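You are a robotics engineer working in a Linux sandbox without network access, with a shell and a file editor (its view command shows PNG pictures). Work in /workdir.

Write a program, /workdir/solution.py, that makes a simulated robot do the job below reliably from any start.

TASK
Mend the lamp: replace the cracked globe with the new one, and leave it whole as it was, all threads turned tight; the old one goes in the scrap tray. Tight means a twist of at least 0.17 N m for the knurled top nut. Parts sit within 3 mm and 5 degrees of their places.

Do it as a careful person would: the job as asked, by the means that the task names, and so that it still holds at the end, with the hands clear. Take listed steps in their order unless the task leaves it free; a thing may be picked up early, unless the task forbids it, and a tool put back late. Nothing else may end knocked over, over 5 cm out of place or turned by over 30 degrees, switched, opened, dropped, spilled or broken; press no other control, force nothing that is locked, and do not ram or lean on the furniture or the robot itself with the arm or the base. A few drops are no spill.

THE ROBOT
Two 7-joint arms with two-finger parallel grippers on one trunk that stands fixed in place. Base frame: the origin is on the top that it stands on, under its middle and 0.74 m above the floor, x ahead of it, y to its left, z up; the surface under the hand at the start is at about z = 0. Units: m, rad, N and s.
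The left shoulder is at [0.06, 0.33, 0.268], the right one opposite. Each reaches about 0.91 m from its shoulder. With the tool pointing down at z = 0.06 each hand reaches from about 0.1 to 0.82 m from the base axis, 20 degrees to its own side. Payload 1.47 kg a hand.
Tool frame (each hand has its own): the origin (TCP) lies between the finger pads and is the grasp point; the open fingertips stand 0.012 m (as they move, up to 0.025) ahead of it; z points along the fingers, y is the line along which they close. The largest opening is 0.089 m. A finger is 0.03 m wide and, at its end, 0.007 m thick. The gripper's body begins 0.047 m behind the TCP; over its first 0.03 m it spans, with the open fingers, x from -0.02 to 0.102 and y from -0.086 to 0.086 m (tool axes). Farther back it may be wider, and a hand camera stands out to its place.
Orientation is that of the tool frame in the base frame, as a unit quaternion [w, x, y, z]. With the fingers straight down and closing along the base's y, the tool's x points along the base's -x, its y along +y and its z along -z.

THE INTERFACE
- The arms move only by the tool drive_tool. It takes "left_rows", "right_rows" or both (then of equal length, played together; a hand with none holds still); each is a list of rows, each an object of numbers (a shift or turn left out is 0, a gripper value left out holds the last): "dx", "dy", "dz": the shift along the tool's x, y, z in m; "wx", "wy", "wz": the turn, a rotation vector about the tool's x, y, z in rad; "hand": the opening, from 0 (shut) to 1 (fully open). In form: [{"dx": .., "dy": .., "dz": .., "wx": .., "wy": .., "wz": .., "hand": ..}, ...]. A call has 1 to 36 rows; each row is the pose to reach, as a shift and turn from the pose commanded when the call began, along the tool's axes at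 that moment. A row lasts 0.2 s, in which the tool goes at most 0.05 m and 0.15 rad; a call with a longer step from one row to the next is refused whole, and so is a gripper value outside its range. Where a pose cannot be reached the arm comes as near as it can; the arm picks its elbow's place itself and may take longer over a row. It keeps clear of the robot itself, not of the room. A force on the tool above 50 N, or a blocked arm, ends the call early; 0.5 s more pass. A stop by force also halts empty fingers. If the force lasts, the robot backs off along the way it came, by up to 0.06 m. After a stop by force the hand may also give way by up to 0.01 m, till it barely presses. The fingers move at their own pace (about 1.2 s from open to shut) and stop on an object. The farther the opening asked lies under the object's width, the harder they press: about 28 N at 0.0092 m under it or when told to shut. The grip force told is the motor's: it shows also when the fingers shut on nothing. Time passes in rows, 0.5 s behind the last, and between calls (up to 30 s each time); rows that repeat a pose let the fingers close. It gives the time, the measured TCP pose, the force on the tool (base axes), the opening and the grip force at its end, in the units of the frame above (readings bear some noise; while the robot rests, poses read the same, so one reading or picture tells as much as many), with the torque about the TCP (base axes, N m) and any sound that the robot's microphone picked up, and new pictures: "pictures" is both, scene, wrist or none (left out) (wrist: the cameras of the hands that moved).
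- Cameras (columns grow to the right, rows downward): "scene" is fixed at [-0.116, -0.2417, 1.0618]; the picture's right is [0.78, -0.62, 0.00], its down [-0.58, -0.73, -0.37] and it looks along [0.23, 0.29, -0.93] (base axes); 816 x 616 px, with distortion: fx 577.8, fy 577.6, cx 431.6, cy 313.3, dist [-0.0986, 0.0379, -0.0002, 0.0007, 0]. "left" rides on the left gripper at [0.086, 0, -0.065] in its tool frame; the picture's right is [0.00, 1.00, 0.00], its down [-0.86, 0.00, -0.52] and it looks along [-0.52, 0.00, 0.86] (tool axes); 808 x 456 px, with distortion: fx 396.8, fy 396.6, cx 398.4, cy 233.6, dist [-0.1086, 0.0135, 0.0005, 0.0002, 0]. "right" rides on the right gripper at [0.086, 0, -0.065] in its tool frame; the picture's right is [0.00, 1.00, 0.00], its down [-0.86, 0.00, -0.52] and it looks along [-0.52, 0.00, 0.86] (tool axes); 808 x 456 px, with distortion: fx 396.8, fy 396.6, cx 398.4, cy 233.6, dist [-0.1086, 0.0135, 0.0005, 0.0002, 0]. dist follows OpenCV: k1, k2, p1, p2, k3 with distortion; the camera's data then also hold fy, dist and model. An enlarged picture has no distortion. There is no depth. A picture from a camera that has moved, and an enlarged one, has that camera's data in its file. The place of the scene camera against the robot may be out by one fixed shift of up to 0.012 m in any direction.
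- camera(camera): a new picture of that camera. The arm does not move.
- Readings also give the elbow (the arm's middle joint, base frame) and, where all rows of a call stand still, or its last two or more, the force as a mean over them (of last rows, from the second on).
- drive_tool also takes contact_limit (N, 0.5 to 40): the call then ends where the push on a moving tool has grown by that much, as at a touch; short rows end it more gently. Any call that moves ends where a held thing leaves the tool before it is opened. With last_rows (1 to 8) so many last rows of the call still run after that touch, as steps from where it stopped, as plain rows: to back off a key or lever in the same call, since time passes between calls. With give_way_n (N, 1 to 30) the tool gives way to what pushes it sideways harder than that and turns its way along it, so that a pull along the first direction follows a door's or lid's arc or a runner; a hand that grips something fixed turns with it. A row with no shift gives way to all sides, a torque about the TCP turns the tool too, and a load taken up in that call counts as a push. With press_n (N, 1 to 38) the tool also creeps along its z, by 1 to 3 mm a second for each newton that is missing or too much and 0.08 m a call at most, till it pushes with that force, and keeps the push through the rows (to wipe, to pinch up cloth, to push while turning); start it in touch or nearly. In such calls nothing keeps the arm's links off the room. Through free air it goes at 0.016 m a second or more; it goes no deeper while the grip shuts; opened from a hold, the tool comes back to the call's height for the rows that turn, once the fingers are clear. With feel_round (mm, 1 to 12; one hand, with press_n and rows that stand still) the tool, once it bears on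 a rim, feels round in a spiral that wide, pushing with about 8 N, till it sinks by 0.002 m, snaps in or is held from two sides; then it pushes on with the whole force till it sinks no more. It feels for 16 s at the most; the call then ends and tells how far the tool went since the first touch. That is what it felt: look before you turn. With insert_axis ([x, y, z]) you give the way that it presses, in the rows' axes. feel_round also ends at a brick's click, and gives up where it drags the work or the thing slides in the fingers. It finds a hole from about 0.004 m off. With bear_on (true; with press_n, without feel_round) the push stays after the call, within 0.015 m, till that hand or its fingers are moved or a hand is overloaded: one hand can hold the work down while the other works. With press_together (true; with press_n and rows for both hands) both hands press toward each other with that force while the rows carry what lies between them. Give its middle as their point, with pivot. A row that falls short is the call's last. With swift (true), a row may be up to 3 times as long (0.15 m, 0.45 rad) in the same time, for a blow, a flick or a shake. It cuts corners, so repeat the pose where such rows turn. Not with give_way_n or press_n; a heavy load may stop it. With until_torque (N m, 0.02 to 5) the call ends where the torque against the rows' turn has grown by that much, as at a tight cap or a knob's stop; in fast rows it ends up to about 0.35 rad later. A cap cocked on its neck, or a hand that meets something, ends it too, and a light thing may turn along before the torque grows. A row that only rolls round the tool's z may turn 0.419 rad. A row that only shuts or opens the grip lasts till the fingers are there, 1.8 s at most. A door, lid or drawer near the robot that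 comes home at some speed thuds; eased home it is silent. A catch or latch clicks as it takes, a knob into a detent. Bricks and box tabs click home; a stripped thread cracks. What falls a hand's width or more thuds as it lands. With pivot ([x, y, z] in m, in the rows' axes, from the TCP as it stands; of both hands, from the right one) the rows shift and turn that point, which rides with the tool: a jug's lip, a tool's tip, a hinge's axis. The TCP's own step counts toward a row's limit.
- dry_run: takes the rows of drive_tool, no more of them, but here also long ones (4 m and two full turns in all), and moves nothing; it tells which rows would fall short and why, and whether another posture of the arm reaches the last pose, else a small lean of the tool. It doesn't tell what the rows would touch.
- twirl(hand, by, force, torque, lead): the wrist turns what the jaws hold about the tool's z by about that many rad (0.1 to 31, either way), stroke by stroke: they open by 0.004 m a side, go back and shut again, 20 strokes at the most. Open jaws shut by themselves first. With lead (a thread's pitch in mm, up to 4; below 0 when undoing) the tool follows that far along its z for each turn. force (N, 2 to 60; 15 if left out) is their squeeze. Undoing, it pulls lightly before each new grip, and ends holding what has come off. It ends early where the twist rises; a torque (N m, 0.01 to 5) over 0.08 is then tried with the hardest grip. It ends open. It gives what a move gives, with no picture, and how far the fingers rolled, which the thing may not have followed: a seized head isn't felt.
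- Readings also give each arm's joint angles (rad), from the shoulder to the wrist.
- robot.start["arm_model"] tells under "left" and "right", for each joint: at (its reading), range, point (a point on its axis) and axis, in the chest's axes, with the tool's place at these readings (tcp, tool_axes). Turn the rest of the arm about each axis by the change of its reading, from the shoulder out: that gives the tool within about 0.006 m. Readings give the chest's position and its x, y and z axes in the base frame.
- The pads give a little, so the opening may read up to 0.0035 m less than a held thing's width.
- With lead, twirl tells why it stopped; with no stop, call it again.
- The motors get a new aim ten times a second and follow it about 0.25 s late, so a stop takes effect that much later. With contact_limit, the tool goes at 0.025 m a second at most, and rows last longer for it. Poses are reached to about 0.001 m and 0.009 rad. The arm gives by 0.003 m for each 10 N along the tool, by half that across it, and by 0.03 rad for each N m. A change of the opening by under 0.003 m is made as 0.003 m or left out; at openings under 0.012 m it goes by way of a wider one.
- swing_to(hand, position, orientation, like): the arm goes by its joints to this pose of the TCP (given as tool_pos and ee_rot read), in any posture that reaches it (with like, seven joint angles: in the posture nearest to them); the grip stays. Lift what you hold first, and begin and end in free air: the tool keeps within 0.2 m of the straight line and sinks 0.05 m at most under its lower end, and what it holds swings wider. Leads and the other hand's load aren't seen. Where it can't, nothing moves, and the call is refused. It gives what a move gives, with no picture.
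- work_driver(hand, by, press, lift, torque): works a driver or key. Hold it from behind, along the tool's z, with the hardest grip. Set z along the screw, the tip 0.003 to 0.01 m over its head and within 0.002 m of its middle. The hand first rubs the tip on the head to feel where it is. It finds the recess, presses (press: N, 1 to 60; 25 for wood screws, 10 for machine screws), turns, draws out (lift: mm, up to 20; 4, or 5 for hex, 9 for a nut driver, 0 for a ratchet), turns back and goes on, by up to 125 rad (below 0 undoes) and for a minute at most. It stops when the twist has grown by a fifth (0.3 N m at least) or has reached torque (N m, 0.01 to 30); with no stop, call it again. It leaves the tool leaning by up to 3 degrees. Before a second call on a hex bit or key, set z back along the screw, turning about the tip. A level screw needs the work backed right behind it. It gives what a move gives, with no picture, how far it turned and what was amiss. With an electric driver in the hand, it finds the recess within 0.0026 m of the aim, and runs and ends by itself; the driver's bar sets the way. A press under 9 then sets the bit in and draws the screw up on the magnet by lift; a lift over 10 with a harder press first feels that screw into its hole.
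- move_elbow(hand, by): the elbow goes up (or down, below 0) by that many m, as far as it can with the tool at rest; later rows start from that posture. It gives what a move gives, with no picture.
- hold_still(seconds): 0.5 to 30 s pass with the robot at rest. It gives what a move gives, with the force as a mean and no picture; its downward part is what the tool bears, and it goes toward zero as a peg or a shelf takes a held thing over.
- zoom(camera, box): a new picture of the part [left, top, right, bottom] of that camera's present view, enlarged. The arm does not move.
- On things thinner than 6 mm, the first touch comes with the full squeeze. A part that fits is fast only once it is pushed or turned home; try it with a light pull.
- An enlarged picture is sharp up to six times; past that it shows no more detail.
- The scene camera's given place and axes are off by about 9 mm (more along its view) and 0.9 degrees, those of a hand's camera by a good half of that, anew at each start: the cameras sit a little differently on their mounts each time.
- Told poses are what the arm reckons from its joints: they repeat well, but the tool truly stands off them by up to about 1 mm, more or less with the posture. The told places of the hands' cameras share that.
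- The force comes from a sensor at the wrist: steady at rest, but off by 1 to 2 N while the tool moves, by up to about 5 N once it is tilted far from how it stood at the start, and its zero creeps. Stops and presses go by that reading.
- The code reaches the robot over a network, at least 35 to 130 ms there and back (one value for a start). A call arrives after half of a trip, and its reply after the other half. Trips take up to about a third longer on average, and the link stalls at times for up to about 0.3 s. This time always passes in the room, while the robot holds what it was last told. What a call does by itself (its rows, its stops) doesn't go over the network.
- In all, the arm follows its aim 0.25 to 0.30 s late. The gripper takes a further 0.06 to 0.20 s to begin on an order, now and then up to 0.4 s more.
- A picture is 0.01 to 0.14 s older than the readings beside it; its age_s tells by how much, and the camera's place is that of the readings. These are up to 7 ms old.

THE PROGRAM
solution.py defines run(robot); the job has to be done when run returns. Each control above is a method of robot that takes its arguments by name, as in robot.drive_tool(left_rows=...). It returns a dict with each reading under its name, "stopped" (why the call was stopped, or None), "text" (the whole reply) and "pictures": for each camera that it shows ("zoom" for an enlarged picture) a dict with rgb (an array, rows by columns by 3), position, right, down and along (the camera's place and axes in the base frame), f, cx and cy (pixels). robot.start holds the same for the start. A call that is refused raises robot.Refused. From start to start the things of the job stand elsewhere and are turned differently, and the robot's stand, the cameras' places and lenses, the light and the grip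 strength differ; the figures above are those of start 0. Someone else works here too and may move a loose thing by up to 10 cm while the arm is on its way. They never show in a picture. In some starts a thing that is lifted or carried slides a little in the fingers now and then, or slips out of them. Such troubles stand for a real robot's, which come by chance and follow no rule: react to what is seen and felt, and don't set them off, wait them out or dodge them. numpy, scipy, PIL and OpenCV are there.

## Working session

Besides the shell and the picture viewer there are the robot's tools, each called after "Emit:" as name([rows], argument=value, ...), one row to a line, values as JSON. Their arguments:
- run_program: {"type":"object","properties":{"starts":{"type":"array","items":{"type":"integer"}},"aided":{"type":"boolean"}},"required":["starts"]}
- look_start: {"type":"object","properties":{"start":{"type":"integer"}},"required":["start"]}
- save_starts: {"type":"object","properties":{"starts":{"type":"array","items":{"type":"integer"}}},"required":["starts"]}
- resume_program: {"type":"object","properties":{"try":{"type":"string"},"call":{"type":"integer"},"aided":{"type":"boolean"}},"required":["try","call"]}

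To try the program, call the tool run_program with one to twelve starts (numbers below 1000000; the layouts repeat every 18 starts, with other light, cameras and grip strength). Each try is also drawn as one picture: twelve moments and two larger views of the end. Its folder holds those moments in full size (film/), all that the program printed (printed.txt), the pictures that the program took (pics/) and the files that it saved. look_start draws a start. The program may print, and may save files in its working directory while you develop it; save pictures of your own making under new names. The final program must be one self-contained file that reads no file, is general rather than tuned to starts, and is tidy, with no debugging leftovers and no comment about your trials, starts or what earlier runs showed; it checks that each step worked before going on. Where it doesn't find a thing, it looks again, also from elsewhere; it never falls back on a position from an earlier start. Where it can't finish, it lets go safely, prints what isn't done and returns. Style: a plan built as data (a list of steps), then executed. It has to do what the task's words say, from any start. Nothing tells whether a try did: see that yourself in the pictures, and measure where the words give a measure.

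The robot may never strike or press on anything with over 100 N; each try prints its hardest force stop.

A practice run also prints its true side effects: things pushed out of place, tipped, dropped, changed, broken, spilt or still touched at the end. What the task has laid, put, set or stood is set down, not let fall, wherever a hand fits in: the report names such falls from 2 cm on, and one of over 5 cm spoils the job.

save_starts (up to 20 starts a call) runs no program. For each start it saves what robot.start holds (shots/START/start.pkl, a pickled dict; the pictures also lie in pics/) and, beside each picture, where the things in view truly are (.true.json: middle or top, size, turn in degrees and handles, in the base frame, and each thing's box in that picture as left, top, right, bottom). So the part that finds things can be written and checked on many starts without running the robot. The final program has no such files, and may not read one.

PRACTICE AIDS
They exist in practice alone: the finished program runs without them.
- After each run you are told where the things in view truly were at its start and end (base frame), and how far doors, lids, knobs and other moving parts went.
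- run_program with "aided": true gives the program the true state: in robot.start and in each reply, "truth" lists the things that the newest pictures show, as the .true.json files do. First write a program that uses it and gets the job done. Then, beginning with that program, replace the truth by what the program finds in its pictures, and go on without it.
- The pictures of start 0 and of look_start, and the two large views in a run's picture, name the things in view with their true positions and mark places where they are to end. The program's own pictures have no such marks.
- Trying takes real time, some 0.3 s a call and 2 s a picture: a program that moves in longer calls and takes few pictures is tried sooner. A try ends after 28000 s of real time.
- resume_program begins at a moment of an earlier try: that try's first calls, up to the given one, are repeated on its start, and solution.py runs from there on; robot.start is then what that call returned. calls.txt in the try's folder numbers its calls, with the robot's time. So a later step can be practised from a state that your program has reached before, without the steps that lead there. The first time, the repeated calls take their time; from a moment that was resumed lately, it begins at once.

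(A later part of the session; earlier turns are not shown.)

```bash
cd /workdir; cat > dev/log.sh <<'E'
#!/bin/sh
sed 's/ q\[[^]]*\]//; s/stopped in row \([0-9]*\) ([a-z]* hand): the /row\1 /; s/on the tool changed by as much as was asked[^<]*//; s/ grew by the amount[^<]*//; s/ r\[[-0-9 ]\{5,9\}\]//' /workdir/runs/$1*/printed.txt | cut -c1-${2:-200}
E
chmod +x dev/log.sh; dev/log.sh 015_start2 | awk '/step 1/{p=1} p' | grep -v "rows1[2-5] wz\|rows1 wz" | head -190
```

```text
==== step 1 unscrew the top nut and set it aside at call 9
 take right cost 0.5 roll -4.0 top nut
 travel right cost 0.5 roll -4.0
  #10 t29 r swing  p[438.4 -198.5 339.7] e[0.3 -0.0 -0.3] w88.8 F[0.0 0.1 -0.2] T0.00
  #11 camera {'camera': 'right'}
    fit lamp v[7] foot[438.3 -198.4 -0.0] d[0.2 0.1 -0.0] tilt[0 0] found 0.95
  #12 t31 r rows2 wz0.00  p[437.7 -198.2 273.2] e[-0.6 0.2 0.2] w45.2 F[0.1 0.3 -0.3] T0.00
  #13 camera {'camera': 'right'}
    fit lamp v[8] foot[438.0 -198.2 -0.0] d[-0.2 0.2 -0.0] tilt[0 0] found 0.93
  #14 t33 r rows7 wz-0.00 {'contact': 5} p[437.9 -198.4 240.9] e[-0.1 -0.2 0.1] w45.2 F[0.2 0.4 -0.3] T0.00
 unscrew right cost 0.5 roll -4.0
  #48 t130 r rows3 wz0.00  p[437.8 -198.4 339.3] e[-0.2 -0.2 -0.7] w23.1 F[0.1 0.6 -1.0] T0.00 <nut [439 -200 322] y-132 t0>
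 set_aside right
 travel right cost 2.6 roll 0.0
  #49 t133 l swing  p[51.1 50.7 549.9] e[-0.7 0.5 -0.1] w88.8 F[0.1 -0.3 0.2] T-0.01
  #50 t135 r swing  p[304.4 -74.8 339.8] e[-0.6 0.2 -0.2] w23.1 F[0.3 0.4 -1.1] T-0.01 <nut [307 -75 323] y-62 t0>
  #51 camera {'camera': 'right'}
    fit nut v[9] foot[305.0 -74.5 313.0] d[-0.7 0.3 -0.0] tilt[2 -1] found 0.39
    fit nut v[9] foot[305.8 -75.0 313.3] d[-1.6 -0.3 -0.3] tilt[17 -0] found 0.34
  #52 t137 r rows8 wz-0.00  p[304.2 -75.8 52.3] e[-0.2 -0.5 0.5] w23.1 F[0.0 0.7 -1.3] T0.00 <nut [307 -75 35] y-62 t0>
  #53 t139 r rows4 wz0.00 {'contact': 5} p[304.2 -75.5 31.9] e[-0.2 -0.2 0.1] w23.1 F[0.0 0.4 -0.9] T0.00 <nut [307 -75 15] y-62 t0>
  #54 t140 r rows8 wz0.00 {'contact': 3.5} p[304.2 -75.4 26.9] e[-0.2 -0.1 10.1] w23.1 F[0.0 0.6 0.0] T0.00 STOP row5 force <nut [307 -75 10] y-62 t0>
  #56 t144 r rows8 wz0.00  p[304.1 -76.0 340.2] e[-0.3 -0.7 0.2] w44.5 F[-0.4 0.7 -0.6] T0.00
==== step 2 set the cowl aside at call 56
 take right cost 0.6 roll 0.0 cowl
 travel right cost 0.6 roll 0.0
  #57 t146 r swing  p[437.1 -197.6 339.6] e[-0.9 0.6 -0.4] w44.5 F[0.0 0.4 -0.4] T0.00
  #58 camera {'camera': 'right'}
    fit lamp v[10] foot[438.3 -197.1 -0.0] d[0.3 1.1 0.0] tilt[-0 0] found 0.79
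  #59 t148 r rows3 wz0.00  p[438.7 -197.2 253.9] e[0.4 -0.1 -0.1] w73.6 F[-0.1 0.9 -0.5] T0.00
  #60 camera {'camera': 'right'}
    fit lamp v[11] foot[438.3 -197.0 -0.0] d[-0.1 0.1 0.0] tilt[-0 0] found 0.82
    fit cowl v[11] foot[438.2 -196.8 200.0] d[-0.0 0.2 0.0] tilt[-0 0] found 0.81
  #61 t151 r rows7 wz0.00 {'contact': 5} p[438.5 -197.1 224.1] e[0.3 -0.3 0.1] w73.6 F[0.0 0.7 -0.4] T-0.01
  #63 t156 r rows11 wz0.00 {'contact': 7.0} p[438.6 -196.7 253.9] e[0.4 0.1 0.2] w54.0 F[0.1 0.6 -0.8] T-0.01 <cowl [438 -196 237] y138 t0>
  #64 t157 r rows3 wz0.00  p[438.2 -196.7 339.8] e[-0.0 0.1 -0.2] w54.0 F[-0.1 0.5 -1.0] T0.00 <cowl [438 -197 323] y138 t0>
 set_aside right
 travel right cost 2.7 roll 0.0
  #65 t160 r swing  p[290.5 15.0 339.9] e[0.5 0.0 -0.1] w54.0 F[0.2 0.3 -0.9] T-0.01 <cowl [290 16 323] y127 t1>
  #66 camera {'camera': 'right'}
    fit cowl v[12] foot[289.9 14.7 315.9] d[0.1 -0.6 -0.0] tilt[6 -6] found 0.89
    fit cowl v[12] foot[289.8 14.8 316.3] d[0.4 -0.6 -0.4] tilt[0 -2] found 0.94
  #67 t163 r rows8 wz-0.00  p[290.6 15.6 49.2] e[0.1 0.2 0.2] w54.0 F[0.3 0.5 -0.6] T0.00 <cowl [290 16 32] y127 t0>
  #68 t164 r rows4 wz0.00 {'contact': 5} p[290.9 15.7 29.6] e[0.4 0.3 0.6] w54.0 F[-0.1 0.6 -0.6] T0.00 <cowl [291 16 12] y127 t0>
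  #69 t166 r rows8 wz0.00 {'contact': 3.5} p[291.1 15.9 24.1] e[0.6 0.5 10.1] w54.0 F[-0.2 0.3 -0.1] T-0.01 STOP row5 force <cowl [291 16 7] y127 t0>
  #71 t169 r rows8 wz-0.00  p[290.5 15.3 339.6] e[0.0 -0.1 -0.4] w74.0 F[0.0 0.4 -1.1] T0.00
==== step 3 set the shade aside at call 71
 take right cost 0.9 roll 0.0 shade
 travel right cost 0.9 roll 0.0
  #72 t172 r swing  p[438.5 -196.0 339.2] e[0.2 1.0 -0.8] w74.0 F[0.0 0.3 -0.6] T0.00
  #73 camera {'camera': 'right'}
    fit lamp v[13] foot[438.4 -197.2 -0.0] d[0.1 -0.2 -0.0] tilt[-0 0] found 0.84
  #74 t174 r rows3 wz0.00  p[438.4 -197.6 239.7] e[0.0 -0.4 -0.3] w68.0 F[-0.1 0.4 -0.5] T0.00
  #75 camera {'camera': 'right'}
    fit lamp v[14] foot[438.2 -197.1 -0.0] d[-0.2 0.2 -0.0] tilt[-0 0] found 0.76
    fit shade v[14] foot[438.1 -197.0 157.0] d[-0.0 0.0 -0.0] tilt[-0 0] found 0.87
  #76 t176 r rows7 wz0.00 {'contact': 5} p[439.2 -197.5 210.1] e[1.1 -0.5 0.4] w68.0 F[0.0 0.4 -0.4] T0.00
  #78 t181 r rows11 wz0.00 {'contact': 7.0} p[438.7 -197.0 244.0] e[0.6 0.0 0.9] w42.4 F[-0.2 0.6 -1.4] T0.00 <shade [438 -196 213] y138 t0>
  #79 t183 r rows4 wz-0.00  p[438.1 -197.4 340.3] e[-0.0 -0.4 0.3] w42.4 F[-0.3 0.6 -1.3] T0.00 <shade [437 -197 309] y138 t0>
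 set_aside right
 travel right cost 1.5 roll 0.0
  #80 t185 r swing  p[243.5 150.2 339.4] e[-1.5 0.2 -0.6] w42.4 F[0.1 0.4 -1.6] T0.00 like[1.05 0.13 0.17 1.57 -0.02 1.45 -2.45] <shade [243 150 308] y-147 t0>
  #81 camera {'camera': 'right'}
    fit shade v[15] foot[242.9 149.4 286.7] d[0.7 -0.6 -0.0] tilt[5 -1] found 0.96
    fit shade v[15] foot[242.9 149.4 286.9] d[0.9 -0.6 -0.2] tilt[1 -4] found 0.92
  #82 t187 r rows7 wz-0.00  p[245.9 151.1 78.2] e[0.5 0.2 0.5] w42.4 F[0.0 0.3 -1.1] T0.01 <shade [245 151 47] y-147 t0>
  #83 t188 r rows4 wz0.00 {'contact': 5} p[245.7 150.6 58.2] e[0.3 -0.3 0.5] w42.4 F[0.0 0.8 -1.1] T0.01 <shade [245 150 27] y-147 t0>
  #84 t190 r rows8 wz0.00 {'contact': 3.5} p[245.9 151.0 53.0] e[0.5 0.1 10.3] w42.4 F[-0.1 0.5 0.1] T0.02 STOP row5 force <shade [245 151 22] y-148 t0>
  #86 t194 r rows8 wz0.00  p[246.0 150.6 340.0] e[0.6 -0.3 -0.0] w67.6 F[0.2 0.6 -0.6] T-0.01
==== step 4 put the cracked globe in the scrap tray at call 86
 take right cost 1.2 roll 0.0 cracked globe
 travel right cost 1.2 roll 0.0
  #87 t196 r swing  p[438.9 -199.1 340.3] e[0.7 -2.0 0.3] w67.6 F[0.2 0.5 -0.4] T0.00
  #88 camera {'camera': 'right'}
    fit lamp v[16] foot[438.8 -197.4 -0.0] d[0.6 -0.3 0.0] tilt[-0 0] found 0.77
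  #89 t198 r rows4 wz-0.00  p[438.5 -197.7 214.0] e[-0.3 -0.3 0.0] w88.8 F[-0.2 0.4 -0.7] T0.00
  #90 camera {'camera': 'right'}
    fit lamp v[17] foot[439.0 -197.0 -0.0] d[0.3 0.3 -0.0] tilt[-0 0] found 0.74
    fit old v[17] foot[438.3 -196.9 94.0] d[-0.7 0.2 -0.0] tilt[-0 0] found 0.75
  #91 t200 r rows7 wz-0.00 {'contact': 5} p[438.9 -197.3 182.6] e[0.6 -0.4 0.6] w88.8 F[-0.3 0.6 -0.4] T0.00
  #93 t205 r rows11 wz-0.00 {'contact': 7.0} p[438.5 -196.8 197.2] e[0.2 0.1 0.4] w57.2 F[-0.3 0.4 -1.7] T0.00 <old [438 -197 148] y139 t0>
  #94 t206 r rows5 wz0.00  p[438.0 -197.2 340.0] e[-0.3 -0.3 -0.0] w57.2 F[-0.3 0.2 -1.4] T-0.01 <old [437 -197 291] y139 t0>
 travel right cost 2.1 roll 0.0
  #95 t209 r swing  p[595.8 -431.9 340.2] e[0.3 1.6 0.2] w57.2 F[0.0 0.4 -1.3] T0.00 <old [595 -432 292] y104 t0>
 put_in_tray right
  #96 camera {'camera': 'right'}
    fit old v[18] foot[594.7 -431.7 252.2] d[0.9 -0.6 0.0] tilt[1 2] found 0.68
    fit old v[18] foot[594.8 -432.0 251.9] d[0.6 -0.7 0.3] tilt[1 3] found 0.70
    search Tray v[18] 0.15: 0.66[585 -426] 0.55[585 -432] 0.52[585 -420]
  #97 t212 r rows5 wz-0.00  p[585.8 -426.7 141.5] e[-0.2 -0.3 -0.5] w57.2 F[-0.3 0.4 -1.3] T0.00 <old [585 -426 93] y104 t0>
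  #98 t214 r rows9 wz0.00 {'contact': 5} p[586.2 -426.2 97.0] e[0.2 0.2 0.0] w57.2 F[-0.2 0.5 -1.0] T0.00 <old [586 -426 48] y104 t0>
  #99 t216 r rows8 wz0.00 {'contact': 3.5} p[587.1 -426.3 92.9] e[1.1 0.1 10.9] w57.2 F[0.0 0.2 -0.5] T0.00 STOP row5 force <old [587 -426 44] y104 t0>
  #101 t220 r rows7 wz0.00  p[585.7 -426.5 340.0] e[-0.3 -0.1 -0.0] w88.8 F[0.0 0.3 -0.9] T-0.01
==== step 5 fit the new globe at call 101
 take right cost 1.4 roll 0.0 new globe
 travel right cost 1.4 roll 0.0
  #102 t222 r swing  p[405.1 2.2 339.6] e[-1.4 0.7 -0.4] w88.8 F[0.1 0.2 -0.4] T0.00
  #103 camera {'camera': 'right'}
    fit new v[19] foot[405.9 0.1 0.0] d[-0.6 -1.4 0.0] tilt[0 0] found 1.00
  #104 t224 r rows6 wz-0.00  p[406.0 0.6 120.6] e[0.1 0.5 0.6] w88.8 F[-0.3 0.3 -0.5] T0.00
  #105 camera {'camera': 'right'}
    fit new v[20] foot[406.1 -0.0 0.0] d[0.2 -0.1 0.0] tilt[0 0] found 0.94
  #106 t226 r rows7 wz0.00 {'contact': 5} p[406.0 0.2 87.7] e[-0.1 0.2 -0.3] w88.8 F[-0.2 0.3 -0.2] T0.01
  #108 t231 r rows9 wz0.00  p[405.9 0.0 339.6] e[-0.2 0.0 -0.4] w57.6 F[-0.3 0.2 -1.4] T0.00 <new [407 0 292] y32 t0>
 travel right cost 0.8 roll 0.0
  #109 t233 r swing  p[438.8 -195.9 339.8] e[-0.2 1.1 -0.2] w57.6 F[-0.2 0.4 -1.2] T-0.01 <new [439 -196 292] y1 t0>
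 put_on_lamp right cost 0.8 roll 0.0
  #111 camera {'camera': 'right'}
    fit new v[21] foot[466.3 -209.5 244.7] d[-1.1 -0.9 -0.0] tilt[2 -5] found 0.65
    fit new v[21] foot[465.7 -209.4 245.7] d[-0.5 -1.0 -1.0] tilt[2 -4] found 0.86
    fit lamp v[21] foot[439.0 -197.7 -0.0] d[-0.1 -0.6 -0.0] tilt[-0 0] found 0.89
  #113 t242 r rows28 wz0.00 {'contact': 5} p[438.1 -196.3 195.8] e[-0.2 0.2 -0.2] w57.6 F[-0.3 0.5 -1.1] T0.00 <new [439 -196 148] y1 t0>
  #116 t248 r rows4 wz-0.00  p[437.6 -196.1 340.3] e[-0.7 0.4 0.3] w88.8 F[-0.4 0.5 -0.5] T0.00
==== step 6 put the shade back at call 116
 take right cost 1.9 roll 0.0 shade
 travel right cost 1.9 roll 0.0
  #117 t251 r swing  p[245.8 149.7 340.2] e[0.5 -0.6 0.2] w88.8 F[-0.2 0.6 -0.5] T0.00
  #118 camera {'camera': 'right'}
    fit shade v[22] foot[244.8 149.5 -0.0] d[-0.4 -0.8 -0.0] tilt[0 0] found 0.98
  #119 t253 r rows7 wz-0.00  p[245.7 149.0 82.9] e[0.9 -0.5 -0.1] w68.0 F[0.0 0.5 -0.2] T0.00
  #120 camera {'camera': 'right'}
    fit shade v[23] foot[244.6 149.6 -0.0] d[-0.2 0.1 -0.0] tilt[-0 0] found 0.91
  #121 t256 r rows7 wz0.00 {'contact': 5} p[244.0 149.6 52.3] e[-0.6 -0.0 -0.4] w68.0 F[0.0 0.5 -0.7] T0.00
  #123 t261 r rows10 wz0.00  p[244.2 149.1 339.3] e[-0.4 -0.5 -0.7] w42.4 F[-0.2 0.5 -1.7] T0.00 <shade [245 149 308] y-148 t0>
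 travel right cost 1.2 roll 0.0
  #124 t264 r swing  p[439.1 -195.8 340.0] e[0.1 1.9 0.0] w42.4 F[-0.3 0.4 -1.5] T0.00 <shade [440 -196 309] y161 t0>
 put_on_lamp right cost 1.2 roll 0.0
  #125 t266 r rows2 wz-0.00  p[493.7 -218.9 297.8] e[-0.1 0.4 0.6] w42.4 F[-0.1 0.7 -1.5] T0.00 <shade [494 -219 267] y160 t0>
  #126 camera {'camera': 'right'}
    fit shade v[24] foot[493.9 -220.3 245.1] d[-0.8 -1.2 0.0] tilt[2 -0] found 0.96
    fit shade v[24] foot[494.0 -220.3 245.1] d[-0.9 -1.2 0.0] tilt[1 0] found 1.00
    fit lamp v[24] foot[438.5 -197.7 -0.0] d[-0.5 -0.1 0.0] tilt[0 -0] found 0.84
  #127 t268 r rows2 wz0.00  p[438.8 -196.4 297.4] e[0.7 -0.1 0.2] w42.4 F[-0.3 0.5 -1.3] T-0.01 <shade [439 -197 266] y160 t0>
  #128 t270 r rows11 wz0.00 {'contact': 5} p[438.7 -196.4 242.8] e[0.6 -0.1 0.1] w42.4 F[-0.2 0.2 -1.3] T0.00 <shade [439 -197 211] y160 t0>
  #129 t275 r rows22 wz-0.00 {'contact': 3.5} p[439.1 -196.4 209.8] e[1.0 -0.1 10.1] w42.4 F[-0.3 0.6 0.2] T0.00 STOP row19 force <shade [440 -197 179] y160 t0>
  #131 t278 r rows4 wz0.00  p[438.1 -196.8 340.1] e[-0.0 -0.5 0.1] w67.6 F[-0.3 0.5 -0.8] T0.00
==== step 7 put the cowl back at call 131
 take right cost 1.9 roll 0.0 cowl
 travel right cost 1.9 roll 0.0
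  #132 t281 r swing  p[290.7 15.7 339.8] e[0.0 0.2 -0.2] w67.6 F[-0.3 0.7 -0.6] T0.01
  #133 camera {'camera': 'right'}
    fit cowl v[25] foot[290.6 14.9 0.0] d[-0.1 -0.6 0.0] tilt[-0 0] found 0.91
  #134 t283 r rows8 wz-0.00  p[290.8 15.2 54.5] e[0.2 0.3 0.5] w73.6 F[-0.2 0.4 -0.3] T0.00
  #135 camera {'camera': 'right'}
    fit cowl v[26] foot[290.4 15.3 0.0] d[-0.1 0.4 0.0] tilt[-0 0] found 0.94
  #136 t285 r rows7 wz0.00 {'contact': 5} p[290.7 14.9 24.1] e[0.3 -0.4 0.1] w73.6 F[-0.1 0.5 -0.3] T0.00
  #138 t291 r rows11 wz0.00  p[290.7 15.3 340.0] e[0.3 0.0 -0.0] w51.6 F[-0.4 0.2 -1.2] T0.00 <cowl [291 16 323] y127 t0>
 travel right cost 0.7 roll 0.0
  #139 t293 r swing  p[438.9 -198.0 339.2] e[0.4 -0.3 -0.8] w51.6 F[-0.4 0.1 -0.9] T0.00 <cowl [439 -198 322] y89 t0>
 put_on_lamp right cost 0.7 roll 0.0
  #140 t294 r rows2 wz0.00  p[438.3 -224.0 269.1] e[-0.1 0.8 0.6] w51.6 F[-0.1 0.3 -0.3] T0.00 <cowl [439 -224 252] y89 t0>
  #141 camera {'camera': 'right'}
    fit cowl v[27] foot[438.0 -224.1 245.1] d[-0.1 -0.4 0.0] tilt[-3 1] found 0.94
    fit cowl v[27] foot[437.9 -224.6 244.4] d[-0.6 -0.5 0.7] tilt[-3 0] found 0.92
    fit lamp v[27] foot[439.1 -197.6 -0.0] d[0.7 0.1 -0.0] tilt[0 0] found 0.81
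  #143 t297 r rows4 wz-0.00 {'contact': 5} p[439.8 -197.9 253.6] e[0.3 -0.4 0.1] w51.6 F[-0.5 0.3 -0.9] T0.00 <cowl [440 -197 236] y89 t0>
  #144 t301 r rows20 wz-0.00 {'contact': 3.5} p[439.9 -197.6 224.3] e[0.4 -0.1 10.3] w51.6 F[-0.5 0.6 0.2] T0.00 STOP row18 force <cowl [440 -197 207] y89 t0>
  #146 t304 r rows3 wz0.00  p[439.6 -197.2 340.3] e[0.1 0.3 0.3] w73.6 F[-0.2 0.8 -0.9] T0.00
==== step 8 start the top nut on its thread at call 146
 take right cost 2.1 roll 0.0 top nut
 travel right cost 2.1 roll 0.0
  #147 t307 r swing  p[305.7 -75.4 340.2] e[0.9 -0.3 0.2] w73.6 F[-0.2 0.5 -0.8] T0.00
  #148 camera {'camera': 'right'}
    fit nut v[28] foot[306.1 -76.3 0.0] d[1.2 -1.2 0.0] tilt[-0 0] found 1.00
  #149 t310 r rows8 wz-0.00  p[306.9 -76.2 59.3] e[0.8 0.1 0.3] w44.9 F[-0.4 0.6 -0.5] T-0.01
  #150 camera {'camera': 'right'}
    fit nut v[29] foot[306.1 -76.1 0.0] d[0.1 0.2 0.0] tilt[-0 0] found 0.95
  #151 t312 r rows7 wz-0.00 {'contact': 5} p[306.1 -76.1 27.2] e[-0.0 0.0 0.4] w44.9 F[-0.3 0.6 -0.4] T0.01
  #153 t317 r rows11 wz0.00  p[306.1 -76.6 340.2] e[-0.0 -0.5 0.2] w24.8 F[-0.4 0.6 -0.9] T0.00 <nut [306 -76 323] y-62 t0>
 travel right cost 0.6 roll 4.0
  #154 t320 r swing  p[438.6 -197.1 339.8] e[-0.5 0.5 -0.2] w24.8 F[-0.4 0.1 -1.1] T0.00 <nut [439 -196 322] y-71 t0>
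 put_on_lamp right cost 0.6 roll 4.0
  #155 t321 r rows2 wz0.00  p[442.6 -209.0 271.6] e[-0.2 0.4 0.3] w24.8 F[0.1 0.2 -1.0] T0.01 <nut [443 -208 254] y-71 t0>
  #156 camera {'camera': 'right'}
    fit nut v[30] foot[440.6 -208.6 244.8] d[0.9 -1.8 0.0] tilt[3 -3] found 0.46
    fit nut v[30] foot[441.6 -210.9 242.0] d[-1.5 -1.4 2.8] tilt[-2 14] found 0.70
    fit lamp v[30] foot[438.8 -197.8 -0.0] d[-0.4 -0.2 -0.0] tilt[0 -0] found 0.86
  #158 t324 r rows4 wz-0.00 {'contact': 5} p[439.1 -196.5 258.8] e[-0.6 -0.6 -0.3] w24.8 F[-0.4 0.3 -1.2] T0.00 <nut [439 -196 242] y-71 t0>
  #159 t326 r rows10 wz-0.00 {'contact': 3.5} p[439.5 -196.7 249.4] e[-0.2 -0.8 9.6] w24.8 F[-1.2 -0.3 -0.5] T0.00 STOP row7 force <nut [439 -196 232] y-71 t0>
  #160 t330 r rows16 wz4.00 {'press_n': 4, 'until_t': 0.08} p[439.5 -195.6 246.5] e[-0.2 0.3 -2.9] w24.8 F[-2.9 1.8 3.1] T0.02 <nut [439 -196 229] y60 t0>
  #164 t335 r rows3 wz-0.00  p[439.0 -196.4 340.5] e[-0.7 -0.5 0.5] w45.2 F[-0.2 0.7 -1.2] T0.00
==== step 9 turn the top nut tight at call 164
 travel right cost 3.9 roll 4.0
  #165 t341 r swing  p[438.8 -198.1 339.6] e[0.0 -0.3 -0.4] w45.2 F[-0.4 0.6 -0.7] T0.00
  #166 camera {'camera': 'right'}
    fit lamp v[31] foot[439.1 -198.0 -0.0] d[0.3 -0.2 -0.0] tilt[-0 -0] found 0.81
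  #167 t343 r rows2 wz0.00  p[439.4 -198.1 276.4] e[0.3 -0.1 0.0] w45.2 F[-0.3 0.5 -0.2] T0.01
  #168 t344 r rows6 wz-0.00 {'contact': 5} p[438.9 -198.1 246.2] e[-0.2 -0.1 -0.2] w45.2 F[-0.7 0.7 -0.7] T0.00
 screw_down right cost 3.9 roll 4.0
  #170 t351 r rows16 wz4.00 {'press_n': 6, 'until_t': 0.06} p[441.0 -196.6 245.3] e[1.9 1.4 -1.1] w23.1 F[2.8 2.5 6.2] T0.02 <new [441 -197 134] y-2 t0> <nut [440 -198 229] y-161 t0>
```

```bash
cd /workdir; dev/log.sh 015_start2 | awk '/step 1/{p=1} /set_aside/{p=0} p' | sed -n '10,60p'; dev/log.sh 015_start2 | awk '/step 9/{p=1} p' | sed -n '8,50p'
```

```text
  #14 t33 r rows7 wz-0.00 {'contact': 5} p[437.9 -198.4 240.9] e[-0.1 -0.2 0.1] w45.2 F[0.2 0.4 -0.3] T0.00
 unscrew right cost 0.5 roll -4.0
  #15 t35 r rows1 wz0.00  p[437.9 -198.5 240.6] e[-0.1 -0.3 -0.2] w23.1 F[0.3 0.1 -0.3] T0.03
  #16 t38 r rows15 wz-0.60 {'press_n': 8} p[439.4 -198.6 240.6] e[1.4 -0.4 -0.2] w23.1 F[-1.1 -0.6 6.4] T-0.02
  #17 t42 r rows13 wz-3.40 {'press_n': 5} p[438.8 -197.7 241.3] e[0.8 0.5 4.5] w23.1 F[-0.6 1.1 5.9] T-0.02
  #18 t46 r rows13 wz4.00  p[438.0 -198.9 241.6] e[-0.0 -0.7 0.2] w34.5 F[-0.1 0.6 -0.3] T0.00
  #19 t47 r rows1 wz0.00  p[438.3 -199.2 241.3] e[0.3 -1.0 -0.1] w23.1 F[1.9 -1.0 -0.6] T-0.01
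  #20 t50 r rows15 wz-4.00 {'press_n': 5} p[438.8 -196.1 241.9] e[0.8 2.1 0.5] w23.1 F[0.6 2.0 4.2] T-0.01 <nut [440 -197 225] y-132 t0> <tank [440 -197 112] y137 t0>
  #21 t55 r rows13 wz4.00  p[437.7 -197.8 240.7] e[-0.3 0.4 -1.4] w34.5 F[-0.1 0.7 -0.3] T0.00
  #22 t55 r rows1 wz-0.00  p[437.9 -197.9 242.9] e[-0.1 0.3 0.8] w34.5 F[0.0 0.7 -0.2] T0.00
  #23 t57 r rows1 wz0.00  p[438.3 -198.4 243.2] e[0.3 -0.2 1.1] w23.1 F[1.9 -1.1 0.2] T0.00
  #24 t60 r rows15 wz-4.00 {'press_n': 5} p[438.5 -196.0 243.5] e[0.5 2.2 1.4] w23.1 F[-0.1 4.1 5.8] T-0.02
  #25 t64 r rows13 wz4.00  p[437.7 -198.4 242.2] e[-0.3 -0.2 -0.5] w34.5 F[0.1 0.5 -0.5] T0.00
  #26 t66 r rows1 wz0.00  p[438.0 -198.7 242.2] e[-0.0 -0.5 -0.5] w23.1 F[1.9 -1.0 -0.4] T-0.01
  #27 t70 r rows15 wz-4.00 {'press_n': 5} p[438.2 -195.5 242.7] e[0.2 2.7 -0.0] w23.1 F[-0.3 4.4 5.5] T-0.02
  #28 t74 r rows13 wz4.00  p[437.7 -198.4 242.5] e[-0.3 -0.2 -0.8] w34.5 F[-0.1 0.7 -0.5] T0.00
  #29 t75 r rows1 wz0.00  p[438.0 -198.7 242.7] e[-0.0 -0.5 -0.6] w23.1 F[1.1 -0.3 -0.3] T0.00
  #30 t79 r rows15 wz-4.00 {'press_n': 5} p[438.1 -195.2 243.4] e[0.1 3.0 0.1] w23.1 F[-0.4 4.3 5.6] T-0.01 <nut [439 -197 227] y-177 t0>
  #31 t83 r rows13 wz4.00  p[438.0 -198.7 243.1] e[-0.0 -0.5 -0.9] w34.5 F[0.1 0.6 -0.5] T0.00
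  #32 t84 r rows1 wz0.00  p[438.3 -198.9 243.1] e[0.3 -0.7 -0.9] w23.1 F[1.4 -0.2 -0.5] T0.00
  #33 t88 r rows15 wz-4.00 {'press_n': 5} p[438.2 -195.4 243.7] e[0.2 2.8 -0.3] w23.1 F[0.0 3.9 5.4] T-0.02
  #34 t92 r rows13 wz4.00  p[437.9 -198.6 243.3] e[-0.1 -0.4 -1.3] w34.5 F[0.1 0.3 -0.4] T0.00
  #35 t93 r rows1 wz0.00  p[437.9 -198.7 245.6] e[-0.1 -0.5 1.0] w34.5 F[-0.2 0.5 -0.5] T0.00
  #36 t94 r rows1 wz0.00  p[438.1 -199.1 244.6] e[0.1 -0.9 -0.0] w23.1 F[1.1 -0.2 -0.3] T0.00
  #37 t98 r rows15 wz-4.00 {'press_n': 5} p[438.2 -194.8 245.3] e[0.2 3.4 0.7] w23.1 F[-1.2 4.3 5.7] T-0.03
  #38 t102 r rows13 wz4.00  p[437.7 -198.0 244.6] e[-0.3 0.2 -0.7] w34.5 F[-0.1 0.4 -0.4] T0.00
  #39 t103 r rows1 wz0.00  p[438.2 -198.3 244.6] e[0.2 -0.1 -0.7] w23.1 F[1.2 -0.4 -0.2] T0.00
  #40 t107 r rows15 wz-4.00 {'press_n': 5} p[438.4 -194.8 244.8] e[0.4 3.4 -0.5] w23.1 F[-2.9 4.4 7.6] T-0.03 <nut [440 -197 229] y138 t0>
  #41 t111 r rows13 wz4.00  p[437.7 -198.5 246.5] e[-0.3 -0.3 0.6] w34.5 F[-0.2 0.3 -0.6] T0.00
  #42 t112 r rows1 wz0.00  p[437.9 -198.7 246.6] e[-0.1 -0.5 0.7] w23.1 F[1.0 -0.4 -0.5] T0.00
  #43 t116 r rows15 wz-4.00 {'press_n': 5} p[438.3 -195.5 247.1] e[0.3 2.7 1.2] w23.1 F[-1.9 4.3 6.5] T-0.03
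  #44 t120 r rows13 wz4.00  p[438.0 -198.1 246.6] e[-0.0 0.1 0.1] w34.5 F[0.1 0.8 0.0] T0.00
  #45 t122 r rows1 wz0.00  p[437.9 -198.6 246.6] e[-0.1 -0.4 0.1] w23.7 F[0.5 0.2 -0.2] T0.02
  #46 t125 r rows15 wz-4.00 {'press_n': 5} p[438.3 -195.4 247.0] e[0.3 2.8 0.5] w23.1 F[-0.9 4.3 5.6] T-0.01
  #47 t128 r rows13 wz0.00 {'contact': np.float64(9.8)} p[437.4 -197.7 258.2] e[-0.6 0.5 -0.8] w23.1 F[-0.1 0.2 -1.4] T-0.01 <shade [439 -196 179] y138 t0> <cowl [439 -196 207] y138 t0> <nut [439 -200
  #48 t130 r rows3 wz0.00  p[437.8 -198.4 339.3] e[-0.2 -0.2 -0.7] w23.1 F[0.1 0.6 -1.0] T0.00 <nut [439 -200 322] y-132 t0>
 screw_down right cost 3.9 roll 4.0
  #169 t346 r rows1 wz0.00  p[439.0 -198.1 246.3] e[-0.1 -0.1 -0.1] w24.1 F[0.3 0.8 -0.7] T-0.01
  #170 t351 r rows16 wz4.00 {'press_n': 6, 'until_t': 0.06} p[441.0 -196.6 245.3] e[1.9 1.4 -1.1] w23.1 F[2.8 2.5 6.2] T0.02 <new [441 -197 134] y-2 t0> <nut [440 -198 229] y-161 t0>
  #171 t356 r rows13 wz-4.00  p[439.0 -197.9 244.8] e[-0.1 0.1 -0.9] w34.5 F[-0.5 0.3 -1.1] T0.00 <shade [442 -197 179] y158 t0> <cowl [442 -198 207] y87 t0> <nut [442 -197 228] y-161 t0> <tank [442 -
  #172 t357 r rows1 wz0.00  p[439.8 -197.8 245.4] e[0.7 0.2 -0.3] w23.1 F[1.9 0.9 -0.3] T0.00 <nut [440 -197 229] y-159 t0>
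  #173 t362 r rows16 wz4.00 {'press_n': 6, 'until_t': 0.06} p[440.8 -196.7 244.6] e[1.7 1.3 -1.1] w23.1 F[2.9 1.5 4.8] T0.01
  #174 t367 r rows13 wz-3.99  p[439.1 -197.8 243.1] e[-0.0 0.2 -2.0] w34.5 F[-0.5 0.4 -0.6] T-0.01
  #175 t367 r rows1 wz0.00  p[439.1 -197.8 245.1] e[-0.0 0.2 0.0] w34.5 F[-0.4 0.3 -0.8] T0.00
  #176 t369 r rows1 wz0.00  p[439.7 -197.6 245.8] e[0.6 0.4 0.7] w23.1 F[2.3 0.5 -0.2] T-0.01
  #177 t375 r rows16 wz4.00 {'press_n': 6, 'until_t': 0.06} p[440.7 -196.8 244.8] e[1.6 1.2 -0.3] w23.1 F[3.3 1.7 4.9] T0.03 <nut [441 -197 227] y108 t0>
  #178 t379 r rows13 wz-4.00  p[438.9 -198.0 243.1] e[-0.2 0.0 -1.4] w34.5 F[-0.8 0.5 -0.5] T0.00
  #179 t380 r rows1 wz-0.00  p[438.7 -197.9 244.0] e[-0.4 0.1 -0.5] w34.5 F[-0.8 0.5 -0.6] T0.00
  #180 t381 r rows1 wz0.00  p[439.6 -197.8 244.8] e[0.5 0.2 0.3] w23.1 F[2.1 0.8 -0.1] T0.00
  #181 t387 r rows16 wz4.00 {'press_n': 6, 'until_t': 0.06} p[441.1 -196.7 243.5] e[2.0 1.3 -1.0] w23.1 F[2.9 1.8 5.4] T0.03
  #182 t391 r rows13 wz-4.00  p[439.0 -198.2 242.9] e[-0.1 -0.2 -0.9] w34.5 F[-0.7 0.6 -0.9] T0.00
  #183 t392 r rows1 wz0.00  p[439.8 -198.2 242.9] e[0.7 -0.2 -0.9] w23.1 F[1.8 0.8 -0.2] T-0.01
  #184 t398 r rows16 wz4.00 {'press_n': 6, 'until_t': 0.06} p[441.2 -196.9 242.2] e[2.1 1.1 -1.6] w23.1 F[2.0 3.0 5.0] T0.02
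  #185 t403 r rows13 wz-4.00  p[438.8 -198.2 241.7] e[-0.3 -0.2 -1.5] w34.5 F[-0.7 0.4 -0.7] T0.00
  #186 t404 r rows1 wz0.00  p[438.9 -198.6 243.4] e[-0.2 -0.6 0.2] w34.5 F[-0.6 0.4 -0.6] T0.00
  #187 t405 r rows1 wz0.00  p[439.6 -198.2 244.0] e[0.5 -0.2 0.8] w23.1 F[1.7 0.9 -0.3] T-0.01
  #188 t410 r rows16 wz4.00 {'press_n': 6, 'until_t': 0.06} p[441.0 -196.8 242.9] e[1.9 1.2 -0.3] w23.1 F[2.6 2.2 6.1] T0.02 <nut [441 -197 225] y153 t0>
  #189 t414 r rows13 wz-4.00  p[438.8 -198.6 242.0] e[-0.3 -0.6 -0.5] w34.5 F[-0.6 0.3 -0.5] T0.01
  #190 t415 r rows1 wz0.00  p[439.6 -198.1 242.3] e[0.5 -0.1 -0.2] w23.1 F[1.8 0.8 -0.3] T-0.01
  #191 t421 r rows16 wz4.00 {'press_n': 6, 'until_t': 0.06} p[440.9 -197.0 241.3] e[1.8 1.0 -1.2] w23.1 F[3.3 1.5 5.0] T0.02
  #192 t426 r rows13 wz-4.00  p[438.7 -197.9 240.5] e[-0.4 0.1 -1.4] w34.5 F[-0.7 0.1 -0.9] T0.00
  #193 t426 r rows1 wz0.00  p[438.8 -198.1 241.6] e[-0.3 -0.1 -0.3] w34.5 F[-0.9 0.3 -0.8] T0.00
  #194 t428 r rows1 wz0.00  p[439.4 -197.9 242.2] e[0.3 0.1 0.3] w23.1 F[1.6 1.0 -0.5] T-0.02 <shade [440 -198 179] y158 t0> <cowl [440 -198 207] y86 t0> <tank [440 -197 113] y136 t0>
  #195 t437 r rows31 wz4.00 {'press_n': 6, 'until_t': 0.06} p[441.0 -197.0 241.0] e[1.9 1.0 -0.9] w23.1 F[2.0 1.6 5.1] T0.01
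  #196 t441 r rows13 wz-4.00  p[439.1 -198.3 240.0] e[-0.0 -0.3 -1.3] w34.5 F[-0.8 0.3 -0.3] T0.01
  #197 t442 r rows1 wz-0.00  p[439.2 -198.0 241.0] e[0.1 0.0 -0.3] w34.5 F[-0.6 0.6 -0.7] T-0.01
  #198 t443 r rows1 wz0.00  p[439.8 -197.7 241.3] e[0.7 0.3 0.0] w23.1 F[1.9 1.1 -0.5] T-0.02
  #199 t452 r rows31 wz4.00 {'press_n': 6, 'until_t': 0.06} p[440.4 -196.7 240.7] e[1.3 1.3 -0.6] r[-3 -3 1201] w23.1 F[0.1 1.1 -0.4] T0.00 STOP row23 torque
turn the top nut tight: the right arm was stopped: row23 torque
 recover 
  #200 t454 r rows1 wz0.00  p[440.3 -196.7 240.6] e[-0.1 0.0 -0.1] w42.4 F[-0.7 0.9 -1.2] T0.00
  #201 t455 r rows3 wz0.00  p[439.9 -197.1 339.3] e[-0.5 -0.4 -0.7] w42.4 F[-0.4 0.5 -0.6] T0.00
 travel right cost 3.0 roll 4.0
  #202 t460 r swing  p[438.9 -198.0 339.7] e[-0.2 0.0 -0.3] w42.4 F[-0.3 0.5 -0.4] T0.00
  #203 camera {'camera': 'right'}
    fit lamp v[32] foot[440.5 -198.3 -0.0] d[1.4 -0.3 -0.0] tilt[-0 -0] found 0.89
  #204 t461 r rows2 wz0.00  p[440.2 -198.6 270.6] e[-0.3 -0.3 -0.7] w45.6 F[-0.5 0.9 -0.9] T0.01
  #205 t463 r rows6 wz0.00 {'contact': 5} p[440.6 -198.7 240.8] e[0.1 -0.4 -0.5] w45.6 F[-0.3 0.3 -0.6] T0.00
 screw_down right cost 3.0 roll 4.0
```

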